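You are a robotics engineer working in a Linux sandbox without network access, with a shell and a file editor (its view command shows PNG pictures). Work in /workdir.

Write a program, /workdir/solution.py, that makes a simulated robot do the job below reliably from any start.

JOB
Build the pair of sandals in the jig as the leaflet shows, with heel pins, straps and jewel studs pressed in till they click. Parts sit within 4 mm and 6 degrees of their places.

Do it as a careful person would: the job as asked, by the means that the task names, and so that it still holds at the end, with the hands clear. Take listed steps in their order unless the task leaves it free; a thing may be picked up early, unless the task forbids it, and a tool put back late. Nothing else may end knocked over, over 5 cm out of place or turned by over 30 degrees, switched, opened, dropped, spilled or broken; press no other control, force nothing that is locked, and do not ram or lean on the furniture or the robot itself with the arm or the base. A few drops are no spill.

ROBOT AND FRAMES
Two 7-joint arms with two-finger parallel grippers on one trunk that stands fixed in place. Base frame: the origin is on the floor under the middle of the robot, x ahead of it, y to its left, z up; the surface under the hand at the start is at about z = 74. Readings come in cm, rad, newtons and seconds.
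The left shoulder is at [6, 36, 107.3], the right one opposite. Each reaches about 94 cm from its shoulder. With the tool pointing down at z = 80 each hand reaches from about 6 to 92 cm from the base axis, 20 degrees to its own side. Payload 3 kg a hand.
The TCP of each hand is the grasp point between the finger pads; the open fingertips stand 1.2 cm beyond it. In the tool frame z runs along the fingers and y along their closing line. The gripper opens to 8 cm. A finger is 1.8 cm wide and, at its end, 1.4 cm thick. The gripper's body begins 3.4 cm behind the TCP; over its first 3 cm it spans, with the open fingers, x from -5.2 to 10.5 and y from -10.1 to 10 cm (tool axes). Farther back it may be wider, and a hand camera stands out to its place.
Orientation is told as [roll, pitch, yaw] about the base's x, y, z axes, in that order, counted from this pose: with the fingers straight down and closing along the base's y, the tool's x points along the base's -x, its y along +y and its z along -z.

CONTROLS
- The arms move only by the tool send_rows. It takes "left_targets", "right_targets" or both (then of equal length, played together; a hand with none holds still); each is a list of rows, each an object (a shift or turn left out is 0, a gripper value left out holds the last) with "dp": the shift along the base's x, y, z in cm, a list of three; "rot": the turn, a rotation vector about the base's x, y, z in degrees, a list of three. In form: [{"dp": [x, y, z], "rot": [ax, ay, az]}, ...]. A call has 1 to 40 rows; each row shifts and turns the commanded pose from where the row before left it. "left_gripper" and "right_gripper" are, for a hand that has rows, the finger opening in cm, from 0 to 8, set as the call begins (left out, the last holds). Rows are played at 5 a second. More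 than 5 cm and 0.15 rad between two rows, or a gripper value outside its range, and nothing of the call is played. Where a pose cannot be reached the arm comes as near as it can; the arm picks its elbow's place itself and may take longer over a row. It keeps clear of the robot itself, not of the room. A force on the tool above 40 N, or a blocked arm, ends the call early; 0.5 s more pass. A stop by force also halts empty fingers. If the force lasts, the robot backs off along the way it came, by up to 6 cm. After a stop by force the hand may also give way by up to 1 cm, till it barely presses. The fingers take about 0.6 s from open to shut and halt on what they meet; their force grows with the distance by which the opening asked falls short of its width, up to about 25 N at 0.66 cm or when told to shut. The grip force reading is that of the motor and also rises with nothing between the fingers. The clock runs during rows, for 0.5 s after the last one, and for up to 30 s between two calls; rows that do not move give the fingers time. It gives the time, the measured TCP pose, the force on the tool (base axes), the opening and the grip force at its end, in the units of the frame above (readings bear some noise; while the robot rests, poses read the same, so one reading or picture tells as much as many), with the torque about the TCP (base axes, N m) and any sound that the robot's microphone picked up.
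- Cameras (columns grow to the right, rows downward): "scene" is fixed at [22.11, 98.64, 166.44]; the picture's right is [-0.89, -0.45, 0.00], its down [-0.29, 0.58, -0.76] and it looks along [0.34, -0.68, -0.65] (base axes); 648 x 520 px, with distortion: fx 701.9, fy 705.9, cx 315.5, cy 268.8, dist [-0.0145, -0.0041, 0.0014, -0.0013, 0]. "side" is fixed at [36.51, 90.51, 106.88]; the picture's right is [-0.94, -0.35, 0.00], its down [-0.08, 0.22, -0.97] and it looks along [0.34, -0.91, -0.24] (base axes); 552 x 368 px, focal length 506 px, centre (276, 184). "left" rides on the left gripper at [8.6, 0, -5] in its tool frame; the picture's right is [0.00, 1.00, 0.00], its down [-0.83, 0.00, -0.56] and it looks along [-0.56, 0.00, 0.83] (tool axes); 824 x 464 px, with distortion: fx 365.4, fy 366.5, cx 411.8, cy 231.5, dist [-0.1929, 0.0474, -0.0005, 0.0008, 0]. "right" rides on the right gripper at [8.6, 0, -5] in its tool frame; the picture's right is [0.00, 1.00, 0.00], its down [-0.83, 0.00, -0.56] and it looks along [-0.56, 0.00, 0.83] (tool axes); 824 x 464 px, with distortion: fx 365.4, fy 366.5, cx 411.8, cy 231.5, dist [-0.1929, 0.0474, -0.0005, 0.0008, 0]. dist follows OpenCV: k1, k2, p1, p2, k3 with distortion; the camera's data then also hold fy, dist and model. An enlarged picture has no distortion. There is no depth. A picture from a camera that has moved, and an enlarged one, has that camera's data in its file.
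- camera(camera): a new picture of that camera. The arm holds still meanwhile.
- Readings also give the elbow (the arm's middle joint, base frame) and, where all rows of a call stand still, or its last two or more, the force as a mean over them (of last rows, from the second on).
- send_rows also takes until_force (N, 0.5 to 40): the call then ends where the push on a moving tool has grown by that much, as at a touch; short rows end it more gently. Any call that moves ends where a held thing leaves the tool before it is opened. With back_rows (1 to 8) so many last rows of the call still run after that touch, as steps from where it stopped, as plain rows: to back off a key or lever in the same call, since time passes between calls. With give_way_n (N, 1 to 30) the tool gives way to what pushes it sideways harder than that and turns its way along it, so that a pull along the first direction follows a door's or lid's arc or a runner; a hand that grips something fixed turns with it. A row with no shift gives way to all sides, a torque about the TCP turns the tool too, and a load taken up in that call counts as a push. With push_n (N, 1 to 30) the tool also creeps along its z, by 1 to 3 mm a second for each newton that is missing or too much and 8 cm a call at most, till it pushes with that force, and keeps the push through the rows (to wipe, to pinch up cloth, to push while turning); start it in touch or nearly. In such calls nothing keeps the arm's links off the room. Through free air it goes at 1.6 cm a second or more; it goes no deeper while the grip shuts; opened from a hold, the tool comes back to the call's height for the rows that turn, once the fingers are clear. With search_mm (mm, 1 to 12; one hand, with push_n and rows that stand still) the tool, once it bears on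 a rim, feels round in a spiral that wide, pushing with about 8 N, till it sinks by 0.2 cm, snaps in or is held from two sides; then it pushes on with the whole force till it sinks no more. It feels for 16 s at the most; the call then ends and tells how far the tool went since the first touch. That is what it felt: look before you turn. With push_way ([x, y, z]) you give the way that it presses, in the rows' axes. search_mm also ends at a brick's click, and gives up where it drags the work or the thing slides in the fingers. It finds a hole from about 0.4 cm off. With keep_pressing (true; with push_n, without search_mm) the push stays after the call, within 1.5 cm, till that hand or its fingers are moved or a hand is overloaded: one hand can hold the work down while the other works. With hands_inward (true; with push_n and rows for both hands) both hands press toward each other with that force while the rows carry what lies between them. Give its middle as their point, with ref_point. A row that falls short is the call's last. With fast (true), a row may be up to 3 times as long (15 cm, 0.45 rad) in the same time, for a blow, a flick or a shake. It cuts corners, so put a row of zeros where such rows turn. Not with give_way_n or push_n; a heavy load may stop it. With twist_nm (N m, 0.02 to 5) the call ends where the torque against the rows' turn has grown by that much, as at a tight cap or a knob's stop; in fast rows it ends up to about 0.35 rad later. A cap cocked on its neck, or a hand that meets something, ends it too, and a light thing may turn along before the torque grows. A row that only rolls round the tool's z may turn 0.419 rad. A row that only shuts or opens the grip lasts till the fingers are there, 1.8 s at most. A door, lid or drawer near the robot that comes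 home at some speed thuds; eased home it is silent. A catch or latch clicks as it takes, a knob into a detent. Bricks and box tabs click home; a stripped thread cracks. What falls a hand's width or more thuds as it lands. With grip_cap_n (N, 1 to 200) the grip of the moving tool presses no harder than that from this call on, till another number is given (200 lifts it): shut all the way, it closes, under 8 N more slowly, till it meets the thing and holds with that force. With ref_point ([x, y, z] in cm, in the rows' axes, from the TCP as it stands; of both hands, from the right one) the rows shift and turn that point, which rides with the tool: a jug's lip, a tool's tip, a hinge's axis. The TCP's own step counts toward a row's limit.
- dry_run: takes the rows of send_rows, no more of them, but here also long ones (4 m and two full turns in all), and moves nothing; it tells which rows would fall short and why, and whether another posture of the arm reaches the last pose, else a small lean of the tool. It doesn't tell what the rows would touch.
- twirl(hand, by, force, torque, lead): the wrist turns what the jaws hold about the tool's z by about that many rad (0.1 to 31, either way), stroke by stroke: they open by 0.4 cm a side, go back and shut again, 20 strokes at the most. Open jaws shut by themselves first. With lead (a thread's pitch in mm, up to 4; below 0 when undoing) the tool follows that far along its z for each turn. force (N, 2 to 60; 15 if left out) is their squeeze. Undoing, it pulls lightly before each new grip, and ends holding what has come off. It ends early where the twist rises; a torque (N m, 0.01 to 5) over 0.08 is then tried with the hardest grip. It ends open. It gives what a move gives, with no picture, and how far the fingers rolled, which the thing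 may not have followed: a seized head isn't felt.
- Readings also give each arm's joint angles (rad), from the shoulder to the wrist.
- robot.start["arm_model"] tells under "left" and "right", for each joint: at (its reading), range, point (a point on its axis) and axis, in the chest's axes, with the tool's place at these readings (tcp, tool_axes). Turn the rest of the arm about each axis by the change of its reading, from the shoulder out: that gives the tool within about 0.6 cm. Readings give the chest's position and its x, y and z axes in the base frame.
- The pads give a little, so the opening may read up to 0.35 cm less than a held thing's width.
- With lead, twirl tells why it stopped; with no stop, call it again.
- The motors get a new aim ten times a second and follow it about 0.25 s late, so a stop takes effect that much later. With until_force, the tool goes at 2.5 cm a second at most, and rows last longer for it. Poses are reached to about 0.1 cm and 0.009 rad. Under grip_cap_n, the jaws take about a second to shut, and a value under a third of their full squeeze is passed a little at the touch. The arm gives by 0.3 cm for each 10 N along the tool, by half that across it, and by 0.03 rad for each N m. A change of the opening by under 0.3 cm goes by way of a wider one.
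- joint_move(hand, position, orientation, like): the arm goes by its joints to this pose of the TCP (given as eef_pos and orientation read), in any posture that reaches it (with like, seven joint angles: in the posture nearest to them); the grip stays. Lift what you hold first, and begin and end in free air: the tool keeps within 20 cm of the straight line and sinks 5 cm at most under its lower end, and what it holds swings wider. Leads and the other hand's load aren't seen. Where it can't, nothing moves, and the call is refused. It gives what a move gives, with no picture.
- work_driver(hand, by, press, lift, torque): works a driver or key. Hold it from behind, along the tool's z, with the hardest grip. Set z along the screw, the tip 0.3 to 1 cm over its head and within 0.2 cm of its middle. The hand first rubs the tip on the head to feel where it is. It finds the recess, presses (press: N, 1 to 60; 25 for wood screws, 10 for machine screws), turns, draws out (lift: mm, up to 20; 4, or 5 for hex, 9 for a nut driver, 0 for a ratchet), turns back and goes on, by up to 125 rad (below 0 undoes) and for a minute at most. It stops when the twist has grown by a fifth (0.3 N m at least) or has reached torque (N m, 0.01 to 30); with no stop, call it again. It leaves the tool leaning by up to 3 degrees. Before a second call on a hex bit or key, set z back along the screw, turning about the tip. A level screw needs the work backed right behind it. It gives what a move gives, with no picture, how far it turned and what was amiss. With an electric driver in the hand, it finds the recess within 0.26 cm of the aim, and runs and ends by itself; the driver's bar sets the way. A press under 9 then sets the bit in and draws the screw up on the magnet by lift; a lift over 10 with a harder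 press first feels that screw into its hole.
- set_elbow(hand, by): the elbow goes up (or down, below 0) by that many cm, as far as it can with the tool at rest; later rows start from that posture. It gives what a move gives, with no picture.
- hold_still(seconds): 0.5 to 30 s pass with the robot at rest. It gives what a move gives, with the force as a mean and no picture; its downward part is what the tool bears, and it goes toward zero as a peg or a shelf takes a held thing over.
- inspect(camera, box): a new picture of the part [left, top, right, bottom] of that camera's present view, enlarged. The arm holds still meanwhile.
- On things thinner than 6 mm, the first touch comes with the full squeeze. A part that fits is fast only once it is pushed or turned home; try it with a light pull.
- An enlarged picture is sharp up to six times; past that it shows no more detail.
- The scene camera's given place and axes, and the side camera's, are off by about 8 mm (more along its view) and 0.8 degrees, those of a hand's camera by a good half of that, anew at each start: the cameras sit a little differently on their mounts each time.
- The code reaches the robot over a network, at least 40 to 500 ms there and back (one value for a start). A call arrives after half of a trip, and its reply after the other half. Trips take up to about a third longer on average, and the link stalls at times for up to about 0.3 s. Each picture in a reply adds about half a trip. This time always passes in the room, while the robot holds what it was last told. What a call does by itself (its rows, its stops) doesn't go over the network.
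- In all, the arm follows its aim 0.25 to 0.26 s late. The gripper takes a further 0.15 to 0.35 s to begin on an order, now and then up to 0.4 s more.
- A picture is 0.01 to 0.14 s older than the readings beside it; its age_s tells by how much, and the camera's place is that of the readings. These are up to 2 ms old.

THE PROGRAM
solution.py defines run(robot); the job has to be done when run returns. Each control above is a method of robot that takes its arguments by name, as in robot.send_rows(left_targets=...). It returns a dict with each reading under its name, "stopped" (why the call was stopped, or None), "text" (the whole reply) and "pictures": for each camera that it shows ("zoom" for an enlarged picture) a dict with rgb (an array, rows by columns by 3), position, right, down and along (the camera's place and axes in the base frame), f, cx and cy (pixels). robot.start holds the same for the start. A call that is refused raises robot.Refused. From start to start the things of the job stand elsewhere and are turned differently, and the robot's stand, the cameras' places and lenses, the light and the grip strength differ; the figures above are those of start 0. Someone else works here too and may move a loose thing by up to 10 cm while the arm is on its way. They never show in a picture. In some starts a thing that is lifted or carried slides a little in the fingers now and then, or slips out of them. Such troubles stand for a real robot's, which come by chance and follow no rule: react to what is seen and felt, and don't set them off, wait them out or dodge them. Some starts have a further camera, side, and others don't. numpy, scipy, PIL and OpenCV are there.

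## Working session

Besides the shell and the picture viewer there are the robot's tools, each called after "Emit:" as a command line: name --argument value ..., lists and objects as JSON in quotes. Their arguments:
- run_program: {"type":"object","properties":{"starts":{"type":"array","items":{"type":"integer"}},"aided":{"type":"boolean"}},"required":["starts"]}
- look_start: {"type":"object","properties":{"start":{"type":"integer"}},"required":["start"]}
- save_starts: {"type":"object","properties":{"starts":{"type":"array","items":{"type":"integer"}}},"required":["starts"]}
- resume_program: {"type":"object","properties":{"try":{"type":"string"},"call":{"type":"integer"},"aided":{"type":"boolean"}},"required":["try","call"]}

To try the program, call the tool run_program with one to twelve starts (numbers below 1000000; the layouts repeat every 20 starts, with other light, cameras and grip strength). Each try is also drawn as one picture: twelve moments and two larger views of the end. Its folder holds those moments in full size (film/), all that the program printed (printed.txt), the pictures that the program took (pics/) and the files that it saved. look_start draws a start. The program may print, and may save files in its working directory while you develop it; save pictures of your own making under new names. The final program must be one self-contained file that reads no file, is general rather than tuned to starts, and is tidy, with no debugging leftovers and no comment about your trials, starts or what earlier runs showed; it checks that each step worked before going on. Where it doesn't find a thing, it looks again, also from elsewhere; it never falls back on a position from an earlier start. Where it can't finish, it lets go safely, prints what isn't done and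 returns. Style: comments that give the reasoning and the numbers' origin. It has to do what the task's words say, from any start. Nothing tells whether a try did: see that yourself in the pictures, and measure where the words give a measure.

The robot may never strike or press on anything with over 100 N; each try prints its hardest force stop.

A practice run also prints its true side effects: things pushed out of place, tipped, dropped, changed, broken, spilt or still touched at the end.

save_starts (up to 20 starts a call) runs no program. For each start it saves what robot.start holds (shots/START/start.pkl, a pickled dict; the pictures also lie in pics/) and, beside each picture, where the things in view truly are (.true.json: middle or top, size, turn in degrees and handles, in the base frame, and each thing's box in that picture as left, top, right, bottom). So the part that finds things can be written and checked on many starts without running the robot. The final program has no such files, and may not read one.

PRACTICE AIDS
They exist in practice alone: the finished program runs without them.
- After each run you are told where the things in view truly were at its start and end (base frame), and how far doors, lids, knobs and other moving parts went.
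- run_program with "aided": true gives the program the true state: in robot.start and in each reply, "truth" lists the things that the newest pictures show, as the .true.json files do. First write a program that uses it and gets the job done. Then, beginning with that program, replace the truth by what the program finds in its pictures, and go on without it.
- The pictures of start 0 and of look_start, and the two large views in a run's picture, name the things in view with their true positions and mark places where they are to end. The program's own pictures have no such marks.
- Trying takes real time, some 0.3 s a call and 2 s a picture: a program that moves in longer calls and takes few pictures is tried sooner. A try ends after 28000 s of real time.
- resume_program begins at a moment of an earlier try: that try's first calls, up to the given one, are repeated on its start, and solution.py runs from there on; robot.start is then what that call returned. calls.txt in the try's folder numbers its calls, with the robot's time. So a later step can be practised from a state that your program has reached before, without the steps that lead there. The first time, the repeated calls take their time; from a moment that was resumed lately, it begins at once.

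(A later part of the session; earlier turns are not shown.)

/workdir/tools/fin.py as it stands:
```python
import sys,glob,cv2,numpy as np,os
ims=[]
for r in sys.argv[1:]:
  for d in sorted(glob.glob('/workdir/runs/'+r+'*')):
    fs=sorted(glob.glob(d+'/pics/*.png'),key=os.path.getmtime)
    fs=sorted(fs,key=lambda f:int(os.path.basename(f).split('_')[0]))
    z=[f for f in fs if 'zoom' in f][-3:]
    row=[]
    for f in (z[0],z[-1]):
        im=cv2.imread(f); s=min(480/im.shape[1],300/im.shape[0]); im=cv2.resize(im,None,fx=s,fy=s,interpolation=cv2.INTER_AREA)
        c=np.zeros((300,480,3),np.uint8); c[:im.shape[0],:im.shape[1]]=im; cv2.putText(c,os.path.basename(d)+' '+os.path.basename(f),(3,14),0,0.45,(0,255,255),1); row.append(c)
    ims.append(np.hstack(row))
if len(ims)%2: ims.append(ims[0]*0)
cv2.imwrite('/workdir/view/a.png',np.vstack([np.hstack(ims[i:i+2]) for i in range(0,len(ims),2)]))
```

View /workdir/view/a.png

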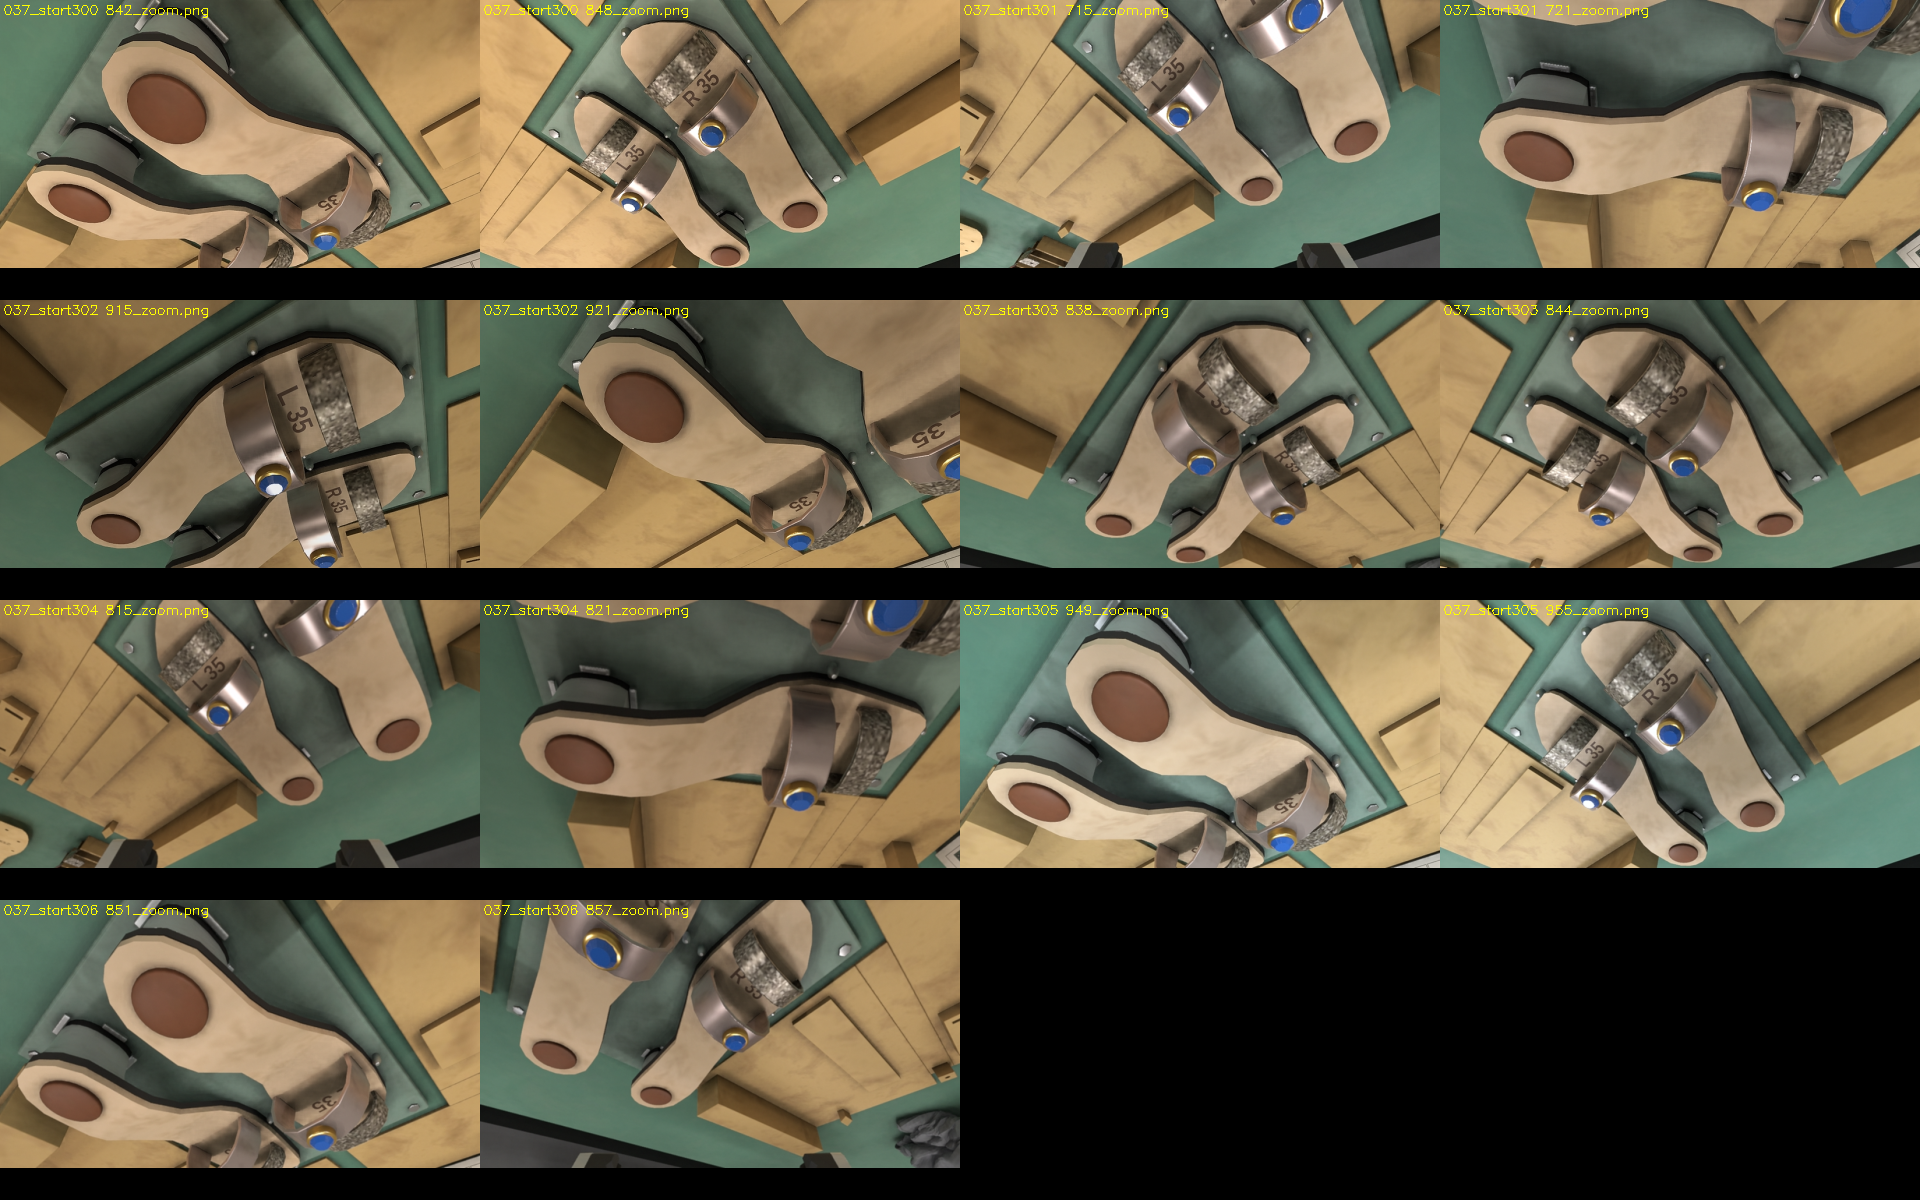

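View /workdir/runs/037_start302/film.png

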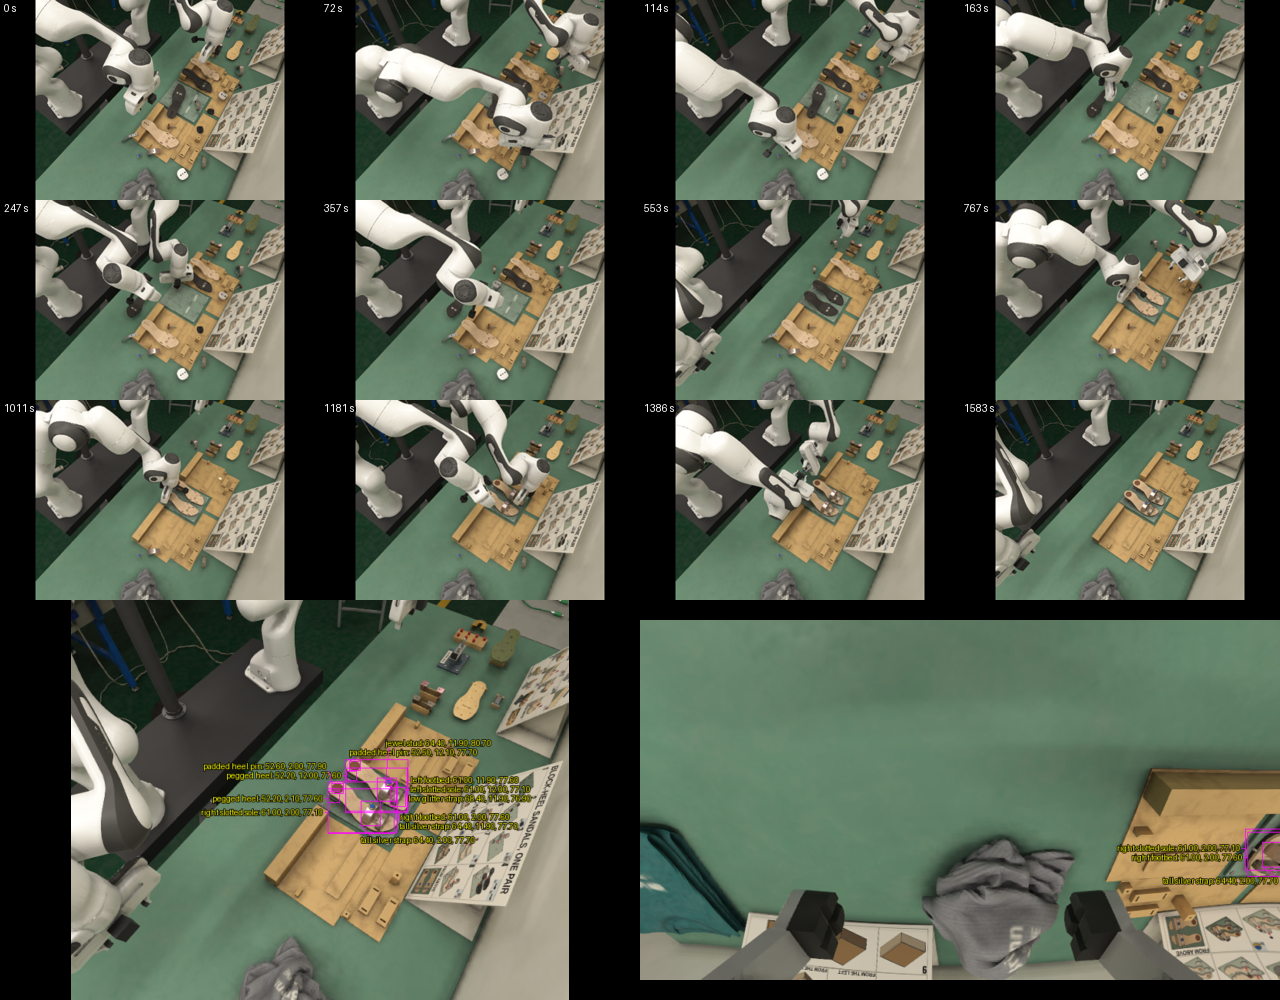

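Emit:
run_program --starts '[307,308,309,310,311,312,313]'

```text
start 307: the program ran to its end; ended at 1871 s after 838 calls; force stops 0; side effects: none; picture: runs/038_start307/film.png
truly, at the start (base frame, cm): heel tip middle [80.4, 7.9, 75.3], turned 4.0 degrees; pegged heel middle [76.4, 41.1, 76.2], turned -139.0 degrees; left slotted sole middle [48.1, 3.4, 76.4], turned -75.0 degrees; bent shank middle [55.8, 37.8, 77.5], turned 0.0 degrees; left footbed middle [61.1, 29.6, 77.2], turned 0.0 degrees; heel tip middle [75.3, 14.4, 75.3], turned -24.0 degrees; pegged heel middle [79.2, -12.1, 76.6], turned 1.0 degrees; right slotted sole middle [61.1, -14.5, 77.3], turned 0.0 degrees; bent shank middle [54.8, -39.2, 74.3], turned -113.0 degrees; right footbed middle [61.1, -25.6, 77.2], turned 0.0 degrees; padded heel pin middle [73.0, 20.7, 75.3], turned 151.0 degrees; tall silver strap middle [91.6, 35.1, 76.8], turned 134.0 degrees; low glitter strap middle [74.3, 6.9, 76.5], turned 166.0 degrees; jewel stud middle [67.0, 43.1, 74.8], turned 33.0 degrees; padded heel pin middle [71.9, -39.1, 74.9], turned 89.0 degrees; tall silver strap middle [93.9, -28.5, 76.8], turned -25.0 degrees
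truly, at the end (base frame, cm): heel tip middle [52.4, -2.9, 75.7], turned 0.0 degrees; pegged heel middle [52.3, 7.1, 77.6], turned 0.0 degrees; left slotted sole middle [61.1, 7.0, 77.1], turned -1.0 degrees; bent shank middle [55.8, 7.0, 77.6], turned -2.0 degrees; left footbed middle [61.1, 7.0, 77.6], turned -1.0 degrees; heel tip middle [52.4, 7.1, 75.7], turned 0.0 degrees; pegged heel middle [52.3, -2.9, 77.6], turned 0.0 degrees; right slotted sole middle [61.1, -2.9, 77.1], turned 0.0 degrees; bent shank middle [55.9, -2.9, 77.6], turned -1.0 degrees; right footbed middle [61.2, -2.9, 77.6], turned 0.0 degrees; padded heel pin middle [52.7, 7.1, 77.7], turned -55.0 degrees; tall silver strap middle [64.5, 6.9, 77.7], turned -1.0 degrees; low glitter strap middle [43.7, 18.9, 75.9], turned -180.0 degrees; jewel stud middle [67.0, 43.1, 74.8], turned 33.0 degrees; padded heel pin middle [52.7, -2.9, 77.8], turned -92.0 degrees; tall silver strap middle [95.9, -28.3, 75.2], turned 10.0 degrees
Done: heel tip of the left sandal
Done: heel tip of the right sandal
Done: heel of the left sandal
Done: heel of the right sandal
Done: left sole of the left sandal
Done: right sole of the right sandal
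Done: shank of the left sandal
Setback: the shank isn't in the hand as it should be
Setback: the shank isn't in the hand as it should be
Setback: the shank isn't in the hand as it should be
Setback: the shank isn't in the hand as it should be
Setback: the shank isn't in the hand as it should be
Done: shank of the right sandal
Done: left footbed of the left sandal
Done: right footbed of the right sandal
Done: pin of the left sandal
Done: pin of the right sandal
Done: tall strap of the left sandal
Setback: the fingers didn't close on the tall strap as they should
Setback: the hands can't get at the tall strap
Setback: the hands can't get at the tall strap
Setback: the hands can't get at the tall strap
Setback: the hands can't get at the tall strap
Setback: the hands can't get at the tall strap
Setback: the hands can't get at the tall strap
Setback: the hands can't get at the tall strap
Setback: the hands can't get at the tall strap
Setback: the hands can't get at the tall strap
Setback: the hands can't get at the tall strap
Setback: the hands can't get at the tall strap
Setback: the hands can't get at the tall strap
Setback: the hands can't get at the tall strap
Setback: the hands can't get at the tall strap
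Not done: tall strap of the right sandal
Not done: low strap of the left sandal
Not done: low strap of the right sandal
Not done: stud of the left sandal
Not done: stud of the right sandal

start 308: the program ran to its end; ended at 1470 s after 792 calls; force stops 0; side effects: none; picture: runs/038_start308/film.png
truly, at the start (base frame, cm): heel tip middle [77.3, 26.1, 75.3], turned 114.0 degrees; pegged heel middle [88.2, 37.6, 76.2], turned 120.0 degrees; left slotted sole middle [61.1, 28.5, 77.3], turned 0.0 degrees; bent shank middle [56.2, 52.7, 74.1], turned -178.0 degrees; left footbed middle [61.1, 39.6, 77.2], turned 0.0 degrees; heel tip middle [79.4, -20.2, 75.3], turned 20.0 degrees; pegged heel middle [78.4, -0.9, 76.6], turned 169.0 degrees; right slotted sole middle [61.1, -4.5, 77.3], turned 0.0 degrees; bent shank middle [61.9, -29.7, 74.1], turned 32.0 degrees; right footbed middle [52.6, 13.1, 76.6], turned 2.0 degrees; padded heel pin middle [81.0, 43.9, 76.0], turned -135.0 degrees; tall silver strap middle [91.0, 45.7, 76.8], turned 111.0 degrees; low glitter strap middle [87.4, 52.3, 75.9], turned -85.0 degrees; jewel stud middle [68.6, 18.6, 75.6], turned -91.0 degrees; padded heel pin middle [83.7, -29.4, 74.9], turned 159.0 degrees; tall silver strap middle [64.5, -19.7, 77.2], turned 8.0 degrees
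truly, at the end (base frame, cm): heel tip middle [52.4, 17.1, 75.7], turned 0.0 degrees; pegged heel middle [52.3, 17.1, 77.6], turned 0.0 degrees; left slotted sole middle [61.2, 17.1, 77.1], turned 0.0 degrees; bent shank middle [55.8, 17.0, 77.6], turned -1.0 degrees; left footbed middle [61.2, 17.1, 77.6], turned 0.0 degrees; heel tip middle [52.4, 7.1, 75.7], turned 0.0 degrees; pegged heel middle [52.3, 7.1, 77.6], turned 0.0 degrees; right slotted sole middle [61.1, 7.1, 77.1], turned 0.0 degrees; bent shank middle [55.8, 7.1, 77.6], turned 0.0 degrees; right footbed middle [61.1, 7.1, 77.6], turned 0.0 degrees; padded heel pin middle [52.7, 17.1, 77.7], turned -103.0 degrees; tall silver strap middle [64.6, 17.0, 77.7], turned 180.0 degrees; low glitter strap middle [68.6, 17.0, 76.9], turned -180.0 degrees; jewel stud middle [64.6, 17.0, 80.7], turned -64.0 degrees; padded heel pin middle [52.7, 7.1, 77.7], turned -82.0 degrees; tall silver strap middle [64.5, 7.1, 77.7], turned 0.0 degrees
Done: heel tip of the left sandal
Done: heel tip of the right sandal
Done: heel of the left sandal
Done: heel of the right sandal
Done: left sole of the left sandal
Done: right sole of the right sandal
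Done: shank of the left sandal
Done: shank of the right sandal
Done: left footbed of the left sandal
Done: right footbed of the right sandal
Done: pin of the left sandal
Done: pin of the right sandal
Done: tall strap of the left sandal
Done: tall strap of the right sandal
Done: low strap of the left sandal
Done: low strap of the right sandal
Done: stud of the left sandal
Done: stud of the right sandal

start 309: the program ran to its end; ended at 1052 s after 708 calls; force stops 0; side effects: none; picture: runs/038_start309/film.png
truly, at the start (base frame, cm): heel tip middle [73.7, 26.0, 75.3], turned 72.0 degrees; pegged heel middle [91.0, 40.0, 76.2], turned 78.0 degrees; left slotted sole middle [59.4, 10.3, 76.6], turned 180.0 degrees; bent shank middle [66.9, 48.6, 74.3], turned 78.0 degrees; left footbed middle [61.1, 34.6, 77.2], turned 0.0 degrees; heel tip middle [79.5, 3.0, 75.3], turned 0.0 degrees; pegged heel middle [79.2, -4.5, 76.6], turned -110.0 degrees; right slotted sole middle [61.1, -9.5, 77.3], turned 0.0 degrees; bent shank middle [85.2, -27.8, 74.1], turned 23.0 degrees; right footbed middle [61.1, -20.6, 77.2], turned 0.0 degrees; padded heel pin middle [66.3, 24.8, 75.9], turned 10.0 degrees; tall silver strap middle [82.5, 48.3, 76.8], turned 44.0 degrees; low glitter strap middle [77.2, 31.2, 76.3], turned -97.0 degrees; jewel stud middle [89.9, 33.3, 74.8], turned 20.0 degrees; padded heel pin middle [79.8, -11.4, 77.3], turned 0.0 degrees; tall silver strap middle [69.9, -32.9, 77.0], turned -21.0 degrees
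truly, at the end (base frame, cm): heel tip middle [52.4, 12.0, 75.7], turned 0.0 degrees; pegged heel middle [52.3, 12.0, 77.6], turned 0.0 degrees; left slotted sole middle [61.2, 12.0, 77.1], turned 0.0 degrees; bent shank middle [55.8, 12.0, 77.6], turned 1.0 degrees; left footbed middle [61.1, 12.1, 77.6], turned 0.0 degrees; heel tip middle [52.4, 2.0, 75.7], turned 0.0 degrees; pegged heel middle [52.3, 2.0, 77.6], turned 0.0 degrees; right slotted sole middle [61.1, 2.0, 77.1], turned 0.0 degrees; bent shank middle [55.8, 2.0, 77.6], turned 0.0 degrees; right footbed middle [61.1, 2.0, 77.6], turned 0.0 degrees; padded heel pin middle [52.7, 12.0, 77.8], turned -83.0 degrees; tall silver strap middle [64.6, 12.1, 77.7], turned -179.0 degrees; low glitter strap middle [68.6, 12.1, 76.9], turned -180.0 degrees; jewel stud middle [64.5, 12.1, 80.7], turned -76.0 degrees; padded heel pin middle [52.6, 2.0, 77.8], turned 52.0 degrees; tall silver strap middle [64.5, 2.0, 77.7], turned 0.0 degrees
Done: heel tip of the left sandal
Done: heel tip of the right sandal
Done: heel of the left sandal
Done: heel of the right sandal
Done: left sole of the left sandal
Done: right sole of the right sandal
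Done: shank of the left sandal
Done: shank of the right sandal
Done: left footbed of the left sandal
Done: right footbed of the right sandal
Done: pin of the left sandal
Done: pin of the right sandal
Done: tall strap of the left sandal
Done: tall strap of the right sandal
Done: low strap of the left sandal
Done: low strap of the right sandal
Done: stud of the left sandal
Done: stud of the right sandal

start 310: the program ran to its end; ended at 1292 s after 725 calls; force stops 0; side effects: none; picture: runs/038_start310/film.png
truly, at the start (base frame, cm): heel tip middle [80.2, 3.8, 75.3], turned 19.0 degrees; pegged heel middle [79.4, 10.6, 76.6], turned 5.0 degrees; left slotted sole middle [61.1, 13.5, 77.3], turned 0.0 degrees; bent shank middle [58.3, 37.4, 74.1], turned -13.0 degrees; left footbed middle [61.1, 24.6, 77.2], turned 0.0 degrees; heel tip middle [76.4, -7.7, 75.3], turned -94.0 degrees; pegged heel middle [78.8, -14.9, 76.6], turned -47.0 degrees; right slotted sole middle [61.1, -19.5, 77.3], turned 0.0 degrees; bent shank middle [62.0, -39.8, 75.2], turned -43.0 degrees; right footbed middle [61.1, -30.6, 77.2], turned 0.0 degrees; padded heel pin middle [86.6, 31.4, 76.6], turned 75.0 degrees; tall silver strap middle [79.8, 31.3, 77.0], turned -173.0 degrees; low glitter strap middle [72.8, 35.3, 75.9], turned -115.0 degrees; jewel stud middle [91.9, 26.8, 74.8], turned -122.0 degrees; padded heel pin middle [59.9, -2.2, 75.7], turned -104.0 degrees; tall silver strap middle [77.0, -29.8, 77.4], turned 0.0 degrees
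truly, at the end (base frame, cm): heel tip middle [52.3, 2.1, 75.7], turned -1.0 degrees; pegged heel middle [52.3, 2.0, 77.6], turned -1.0 degrees; left slotted sole middle [61.1, 2.0, 77.1], turned 0.0 degrees; bent shank middle [55.8, 2.0, 77.6], turned -1.0 degrees; left footbed middle [61.1, 2.0, 77.6], turned 0.0 degrees; heel tip middle [52.3, -8.0, 75.7], turned 0.0 degrees; pegged heel middle [52.3, -8.1, 77.6], turned 0.0 degrees; right slotted sole middle [61.1, -8.0, 77.1], turned 0.0 degrees; bent shank middle [55.7, -8.0, 77.6], turned 1.0 degrees; right footbed middle [61.1, -8.0, 77.6], turned 0.0 degrees; padded heel pin middle [52.6, 2.1, 77.7], turned 104.0 degrees; tall silver strap middle [64.5, 2.0, 77.7], turned 0.0 degrees; low glitter strap middle [68.5, 1.9, 76.9], turned 179.0 degrees; jewel stud middle [64.5, 2.0, 80.7], turned 143.0 degrees; padded heel pin middle [52.6, -8.0, 77.7], turned -117.0 degrees; tall silver strap middle [64.5, -8.0, 77.7], turned 1.0 degrees
Done: heel tip of the left sandal
Done: heel tip of the right sandal
Done: heel of the left sandal
Done: heel of the right sandal
Done: left sole of the left sandal
Done: right sole of the right sandal
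Done: shank of the left sandal
Done: shank of the right sandal
Done: left footbed of the left sandal
Done: right footbed of the right sandal
Done: pin of the left sandal
Done: pin of the right sandal
Done: tall strap of the left sandal
Done: tall strap of the right sandal
Done: low strap of the left sandal
Done: low strap of the right sandal
Done: stud of the left sandal
Done: stud of the right sandal

start 311: the program ran to its end; ended at 1426 s after 796 calls; force stops 0; side effects: none; picture: runs/038_start311/film.png
truly, at the start (base frame, cm): heel tip middle [79.0, 10.7, 75.3], turned -7.0 degrees; pegged heel middle [79.0, 21.5, 76.6], turned 10.0 degrees; left slotted sole middle [60.2, 7.1, 76.6], turned -137.0 degrees; bent shank middle [49.2, 48.1, 74.1], turned -178.0 degrees; left footbed middle [61.1, 34.6, 77.2], turned 0.0 degrees; heel tip middle [80.3, 3.1, 75.3], turned 2.0 degrees; pegged heel middle [79.6, -4.6, 76.6], turned 5.0 degrees; right slotted sole middle [61.1, -9.5, 77.3], turned 0.0 degrees; bent shank middle [83.8, -17.6, 74.6], turned -6.0 degrees; right footbed middle [61.1, -20.6, 77.2], turned 0.0 degrees; padded heel pin middle [70.1, 23.1, 75.7], turned 141.0 degrees; tall silver strap middle [73.6, 46.4, 77.0], turned -63.0 degrees; low glitter strap middle [93.2, 35.1, 75.9], turned 86.0 degrees; jewel stud middle [66.3, 48.3, 74.8], turned 104.0 degrees; padded heel pin middle [93.6, -23.1, 74.9], turned 17.0 degrees; tall silver strap middle [67.9, -29.2, 77.2], turned 120.0 degrees
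truly, at the end (base frame, cm): heel tip middle [52.4, 12.1, 75.7], turned 0.0 degrees; pegged heel middle [52.3, 12.1, 77.6], turned 0.0 degrees; left slotted sole middle [61.2, 12.0, 77.1], turned 0.0 degrees; bent shank middle [55.9, 12.1, 77.6], turned 0.0 degrees; left footbed middle [61.2, 12.0, 77.6], turned -1.0 degrees; heel tip middle [52.3, 2.0, 75.7], turned -1.0 degrees; pegged heel middle [52.3, 2.0, 77.6], turned 0.0 degrees; right slotted sole middle [61.1, 2.0, 77.1], turned 1.0 degrees; bent shank middle [55.8, 2.0, 77.6], turned 1.0 degrees; right footbed middle [61.1, 2.0, 77.6], turned 1.0 degrees; padded heel pin middle [52.7, 12.1, 77.8], turned -92.0 degrees; tall silver strap middle [64.6, 12.0, 77.7], turned 179.0 degrees; low glitter strap middle [68.6, 12.0, 76.9], turned 0.0 degrees; jewel stud middle [64.6, 12.0, 80.7], turned -174.0 degrees; padded heel pin middle [52.6, 2.0, 77.8], turned -55.0 degrees; tall silver strap middle [64.5, 2.1, 77.7], turned -179.0 degrees
Done: heel tip of the left sandal
Done: heel tip of the right sandal
Done: heel of the left sandal
Done: heel of the right sandal
Setback: the left sole doesn't lie as it did
Done: left sole of the left sandal
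Done: right sole of the right sandal
Done: shank of the left sandal
Done: shank of the right sandal
Done: left footbed of the left sandal
Done: right footbed of the right sandal
Done: pin of the left sandal
Setback: the pin slipped out of the right hand
Done: right footbed of the right sandal
Done: pin of the right sandal
Done: tall strap of the left sandal
Done: tall strap of the right sandal
Done: low strap of the left sandal
Done: low strap of the right sandal
Done: stud of the left sandal
Done: stud of the right sandal

start 312: the program ran to its end; ended at 2137 s after 1237 calls; force stops 0; side effects: none; picture: runs/038_start312/film.png
truly, at the start (base frame, cm): heel tip middle [77.9, 8.9, 75.3], turned 57.0 degrees; pegged heel middle [90.6, 33.2, 76.2], turned 80.0 degrees; left slotted sole middle [55.1, 11.5, 76.8], turned 180.0 degrees; bent shank middle [61.4, 45.9, 75.0], turned 67.0 degrees; left footbed middle [61.1, 34.6, 77.2], turned 0.0 degrees; heel tip middle [78.3, -4.7, 75.3], turned -134.0 degrees; pegged heel middle [89.2, -30.3, 76.2], turned 26.0 degrees; right slotted sole middle [61.1, -9.5, 77.3], turned 0.0 degrees; bent shank middle [50.0, -34.8, 74.1], turned -174.0 degrees; right footbed middle [61.1, -20.6, 77.2], turned 0.0 degrees; padded heel pin middle [75.0, 49.4, 74.9], turned 100.0 degrees; tall silver strap middle [79.9, 41.9, 77.0], turned -69.0 degrees; low glitter strap middle [75.2, 22.2, 76.3], turned 78.0 degrees; jewel stud middle [56.0, 26.9, 75.2], turned 131.0 degrees; padded heel pin middle [66.8, -0.2, 75.7], turned 109.0 degrees; tall silver strap middle [56.0, -0.5, 77.6], turned 109.0 degrees
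truly, at the end (base frame, cm): heel tip middle [52.4, 12.1, 75.7], turned 0.0 degrees; pegged heel middle [52.3, 12.1, 77.6], turned 0.0 degrees; left slotted sole middle [61.1, 12.1, 77.1], turned 0.0 degrees; left footbed middle [61.1, 12.1, 77.6], turned 0.0 degrees; heel tip middle [52.4, 2.1, 75.7], turned 0.0 degrees; pegged heel middle [52.3, 2.0, 77.6], turned 0.0 degrees; right slotted sole middle [61.1, 2.0, 77.1], turned 0.0 degrees; bent shank middle [55.8, 2.0, 77.6], turned 0.0 degrees; right footbed middle [61.2, 2.0, 77.6], turned 0.0 degrees; padded heel pin middle [52.7, 12.1, 77.7], turned -81.0 degrees; tall silver strap middle [64.5, 12.0, 77.7], turned -180.0 degrees; low glitter strap middle [68.5, 12.0, 76.9], turned -180.0 degrees; jewel stud middle [64.5, 12.0, 80.7], turned 144.0 degrees; padded heel pin middle [52.7, 2.1, 77.7], turned -118.0 degrees; tall silver strap middle [64.5, 2.0, 77.7], turned 180.0 degrees; low glitter strap middle [68.5, 2.0, 76.9], turned 0.0 degrees
Done: heel tip of the left sandal
Done: heel tip of the right sandal
Done: heel of the left sandal
Done: heel of the right sandal
Done: left sole of the left sandal
Done: right sole of the right sandal
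Done: shank of the left sandal
Done: shank of the right sandal
Done: left footbed of the left sandal
Done: right footbed of the right sandal
Done: pin of the left sandal
Done: pin of the right sandal
Done: tall strap of the left sandal
Done: tall strap of the right sandal
Done: low strap of the left sandal
Done: low strap of the right sandal
Done: stud of the left sandal
Setback: no stud is to be seen
Setback: no stud is to be seen
Setback: no stud is to be seen
Setback: no stud is to be seen
Setback: no stud is to be seen
Setback: no stud is to be seen
Setback: no stud is to be seen
Setback: no stud is to be seen
Done: stud of the right sandal

start 313: the program ran to its end; ended at 1642 s after 858 calls; force stops 0; side effects: none; picture: runs/038_start313/film.png
truly, at the start (base frame, cm): heel tip middle [72.8, 19.2, 75.3], turned 115.0 degrees; pegged heel middle [88.1, 43.9, 76.2], turned -87.0 degrees; left slotted sole middle [53.9, 2.1, 76.7], turned 121.0 degrees; bent shank middle [46.9, 43.8, 74.3], turned -70.0 degrees; left footbed middle [61.1, 29.6, 77.2], turned 0.0 degrees; heel tip middle [80.2, -5.2, 75.3], turned -2.0 degrees; pegged heel middle [60.3, 20.8, 76.6], turned 147.0 degrees; right slotted sole middle [61.1, -14.5, 77.3], turned 0.0 degrees; bent shank middle [73.1, -38.9, 74.1], turned 8.0 degrees; right footbed middle [61.1, -25.6, 77.2], turned 0.0 degrees; padded heel pin middle [67.4, 6.5, 75.7], turned -168.0 degrees; tall silver strap middle [91.2, 29.5, 76.8], turned 167.0 degrees; low glitter strap middle [67.4, 43.5, 75.9], turned 12.0 degrees; jewel stud middle [85.0, 38.0, 74.8], turned -83.0 degrees; padded heel pin middle [78.6, -13.1, 75.3], turned 99.0 degrees; tall silver strap middle [82.2,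 -30.7, 77.0], turned -111.0 degrees
truly, at the end (base frame, cm): heel tip middle [52.4, 7.0, 75.7], turned 0.0 degrees; pegged heel middle [52.3, 7.0, 77.6], turned 1.0 degrees; left slotted sole middle [61.1, 7.0, 77.1], turned 0.0 degrees; bent shank middle [55.7, 7.0, 77.6], turned 0.0 degrees; left footbed middle [61.1, 7.0, 77.6], turned 0.0 degrees; heel tip middle [52.3, -3.0, 75.7], turned 0.0 degrees; pegged heel middle [52.3, -3.0, 77.6], turned -1.0 degrees; right slotted sole middle [61.1, -3.0, 77.1], turned 0.0 degrees; bent shank middle [55.7, -3.0, 77.6], turned 0.0 degrees; right footbed middle [61.1, -3.0, 77.6], turned 0.0 degrees; padded heel pin middle [52.7, 7.0, 77.7], turned -94.0 degrees; tall silver strap middle [64.5, 7.0, 77.7], turned 0.0 degrees; low glitter strap middle [68.5, 7.0, 76.9], turned 0.0 degrees; jewel stud middle [64.5, 7.0, 80.7], turned 98.0 degrees; padded heel pin middle [52.6, -3.0, 77.7], turned 76.0 degrees; tall silver strap middle [64.4, -3.0, 77.7], turned 179.0 degrees
Done: heel tip of the left sandal
Done: heel tip of the right sandal
Done: heel of the left sandal
Done: heel of the right sandal
Done: left sole of the left sandal
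Done: right sole of the right sandal
Done: shank of the left sandal
Done: shank of the right sandal
Done: left footbed of the left sandal
Done: right footbed of the right sandal
Done: pin of the left sandal
Done: pin of the right sandal
Done: tall strap of the left sandal
Done: tall strap of the right sandal
Setback: the low strap slipped out of the left hand
Done: low strap of the left sandal
Done: low strap of the right sandal
Done: stud of the left sandal
Done: stud of the right sandal
```

```bash
cd /workdir; cmp solution.py final_candidate1.py && cmp solution.py runs/038_start313/solution.py && cmp solution.py runs/037_start300/solution.py && echo same; python tools/fin.py 038; ls runs/038_start307/pics | sort -n | tail -5; wc -l runs/038_start307/calls.txt
```

```text
same
890_zoom.png
893_zoom.json
893_zoom.png
896_zoom.json
896_zoom.png
838 runs/038_start307/calls.txt
```

View /workdir/view/a.png

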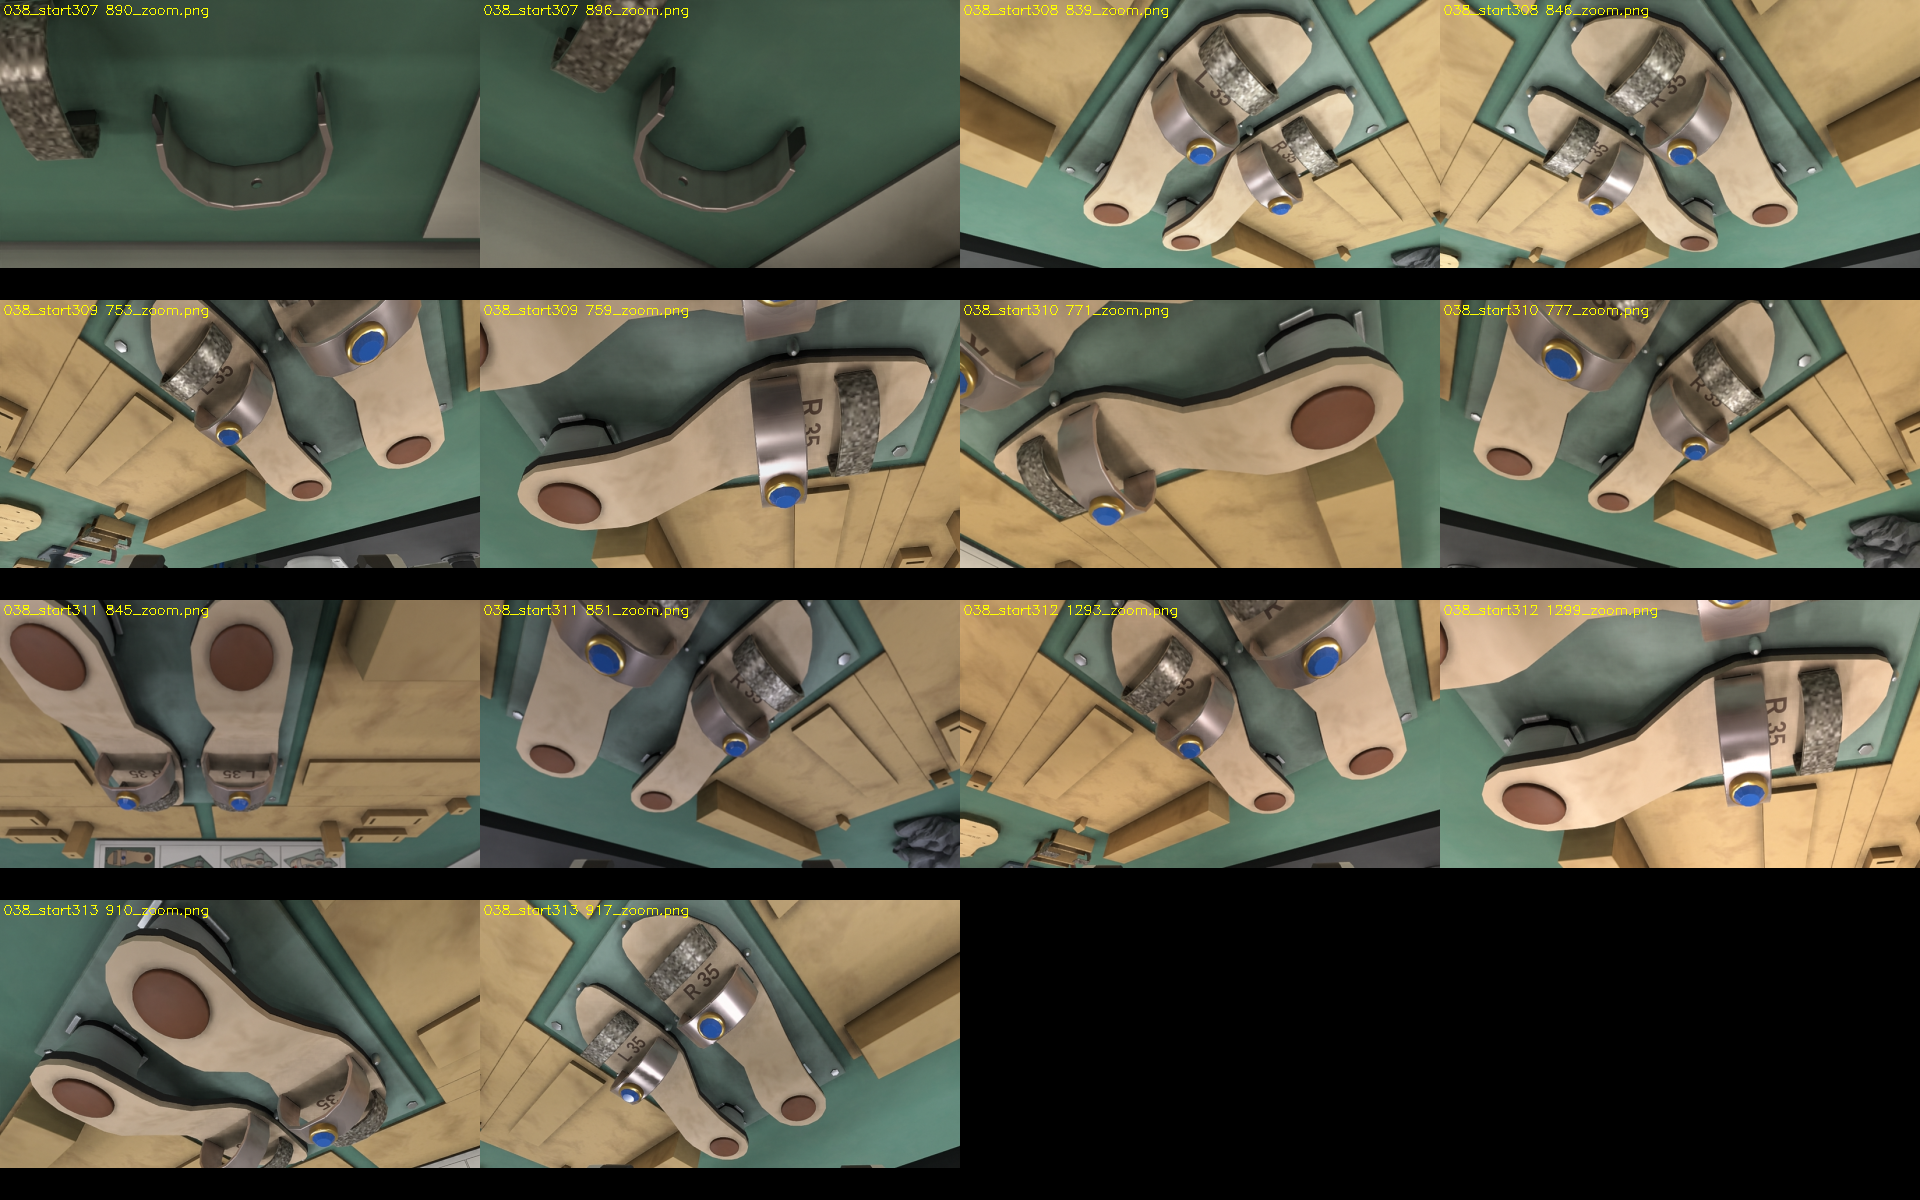

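View /workdir/runs/038_start307/film.png

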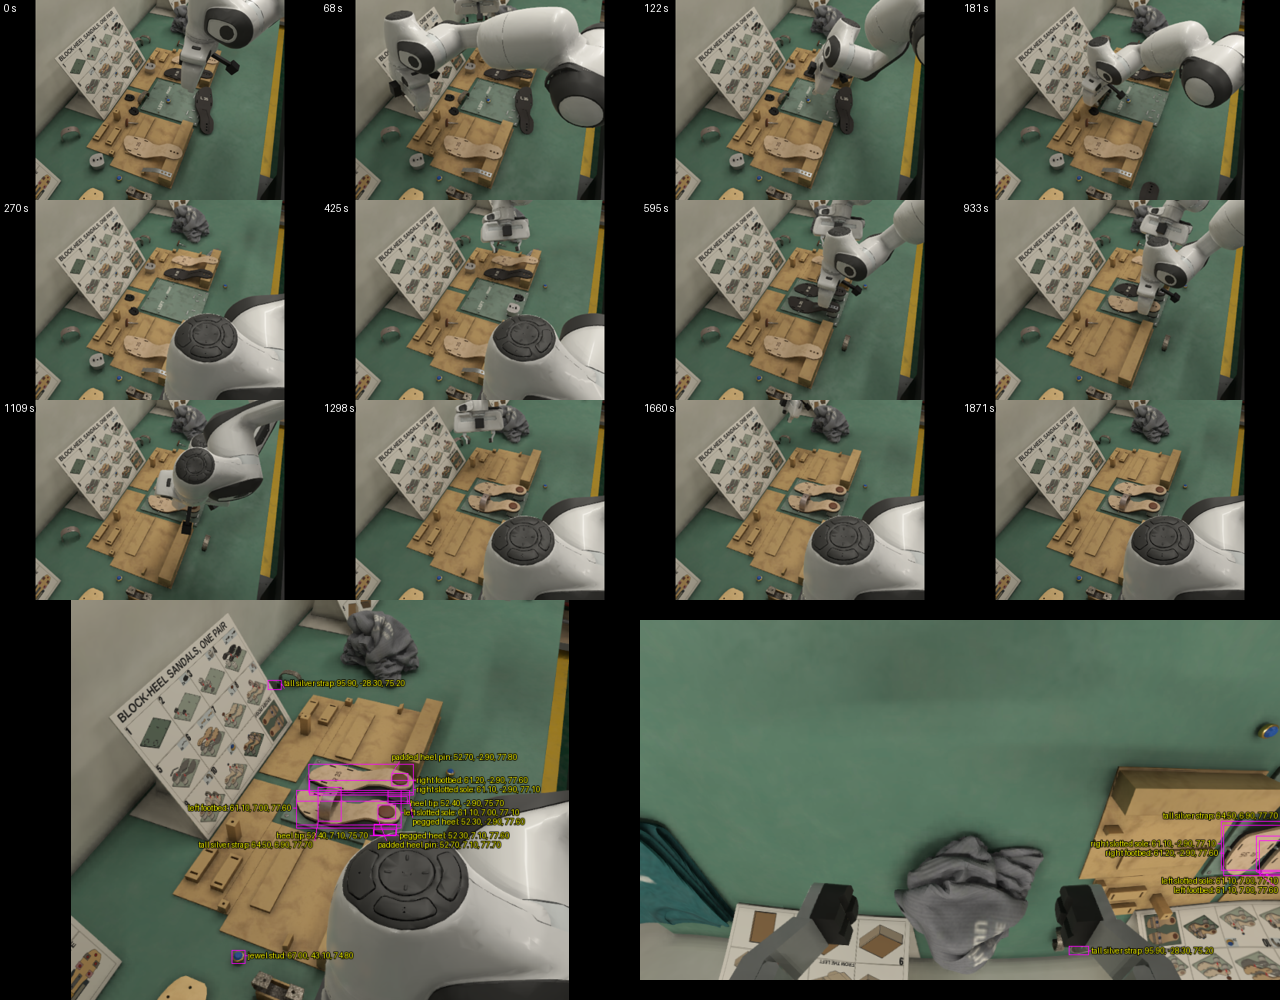

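View /workdir/runs/038_start312/film.png

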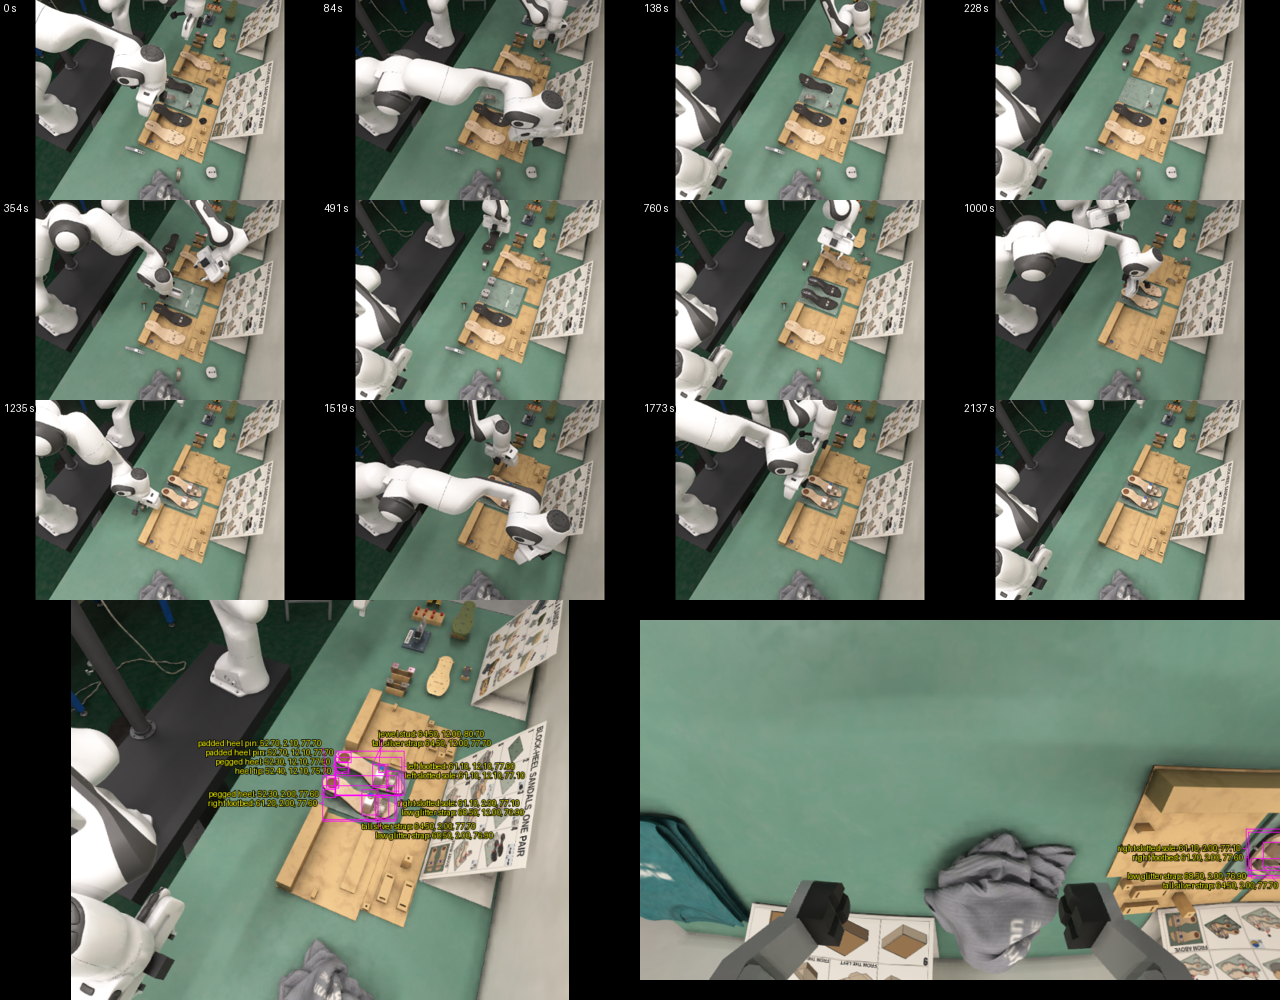

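```bash
cd /workdir; for d in runs/037_start* runs/038_start*; do cmp -s solution.py $d/solution.py && echo -n "same " || echo -n "DIFF:$d "; done; echo; grep -n -i -E "\btrials?\b|start [0-9]|earlier run|truth|devcfg|pickle|np\.load|imread|imwrite|[^e_]open\(|TODO|debug" solution.py; grep -n "print(" solution.py; cat runs/03[78]_start*/printed.txt | grep -v "^Done" | sort | uniq -c | sort -rn
```

```text
same same same same same same same same same same same same same same 
2735:                print("Setback:", trouble)
2932:        print("Done:", seat)
2948:                    print(f"Not sure: the {seat} looks out of its place")
2956:                print("Setback:", trouble)
2959:            print("Not done:", seat)
     14 Setback: the hands can't get at the tall strap
      8 Setback: no stud is to be seen
      5 Setback: the shank isn't in the hand as it should be
      2 Setback: the low strap slipped out of the left hand
      2 Setback: the left sandal is out of its nest
      1 Setback: the stud doesn't lie as it did
      1 Setback: the right hand didn't arrive (out of reach)
      1 Setback: the pin slipped out of the right hand
      1 Setback: the left sole doesn't lie as it did
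      1 Setback: the heel tip won't go in
      1 Setback: the heel tip lies beside its place
      1 Setback: the heel doesn't lie as it did
      1 Setback: the hand met something on its way to the shank
      1 Setback: the fingers didn't close on the tall strap as they should
      1 Setback: the fingers didn't close on the heel tip as they should
      1 Not sure: the pin of the left sandal looks out of its place
      1 Not done: tall strap of the right sandal
      1 Not done: stud of the right sandal
      1 Not done: stud of the left sandal
      1 Not done: low strap of the right sandal
      1 Not done: low strap of the left sandal
```

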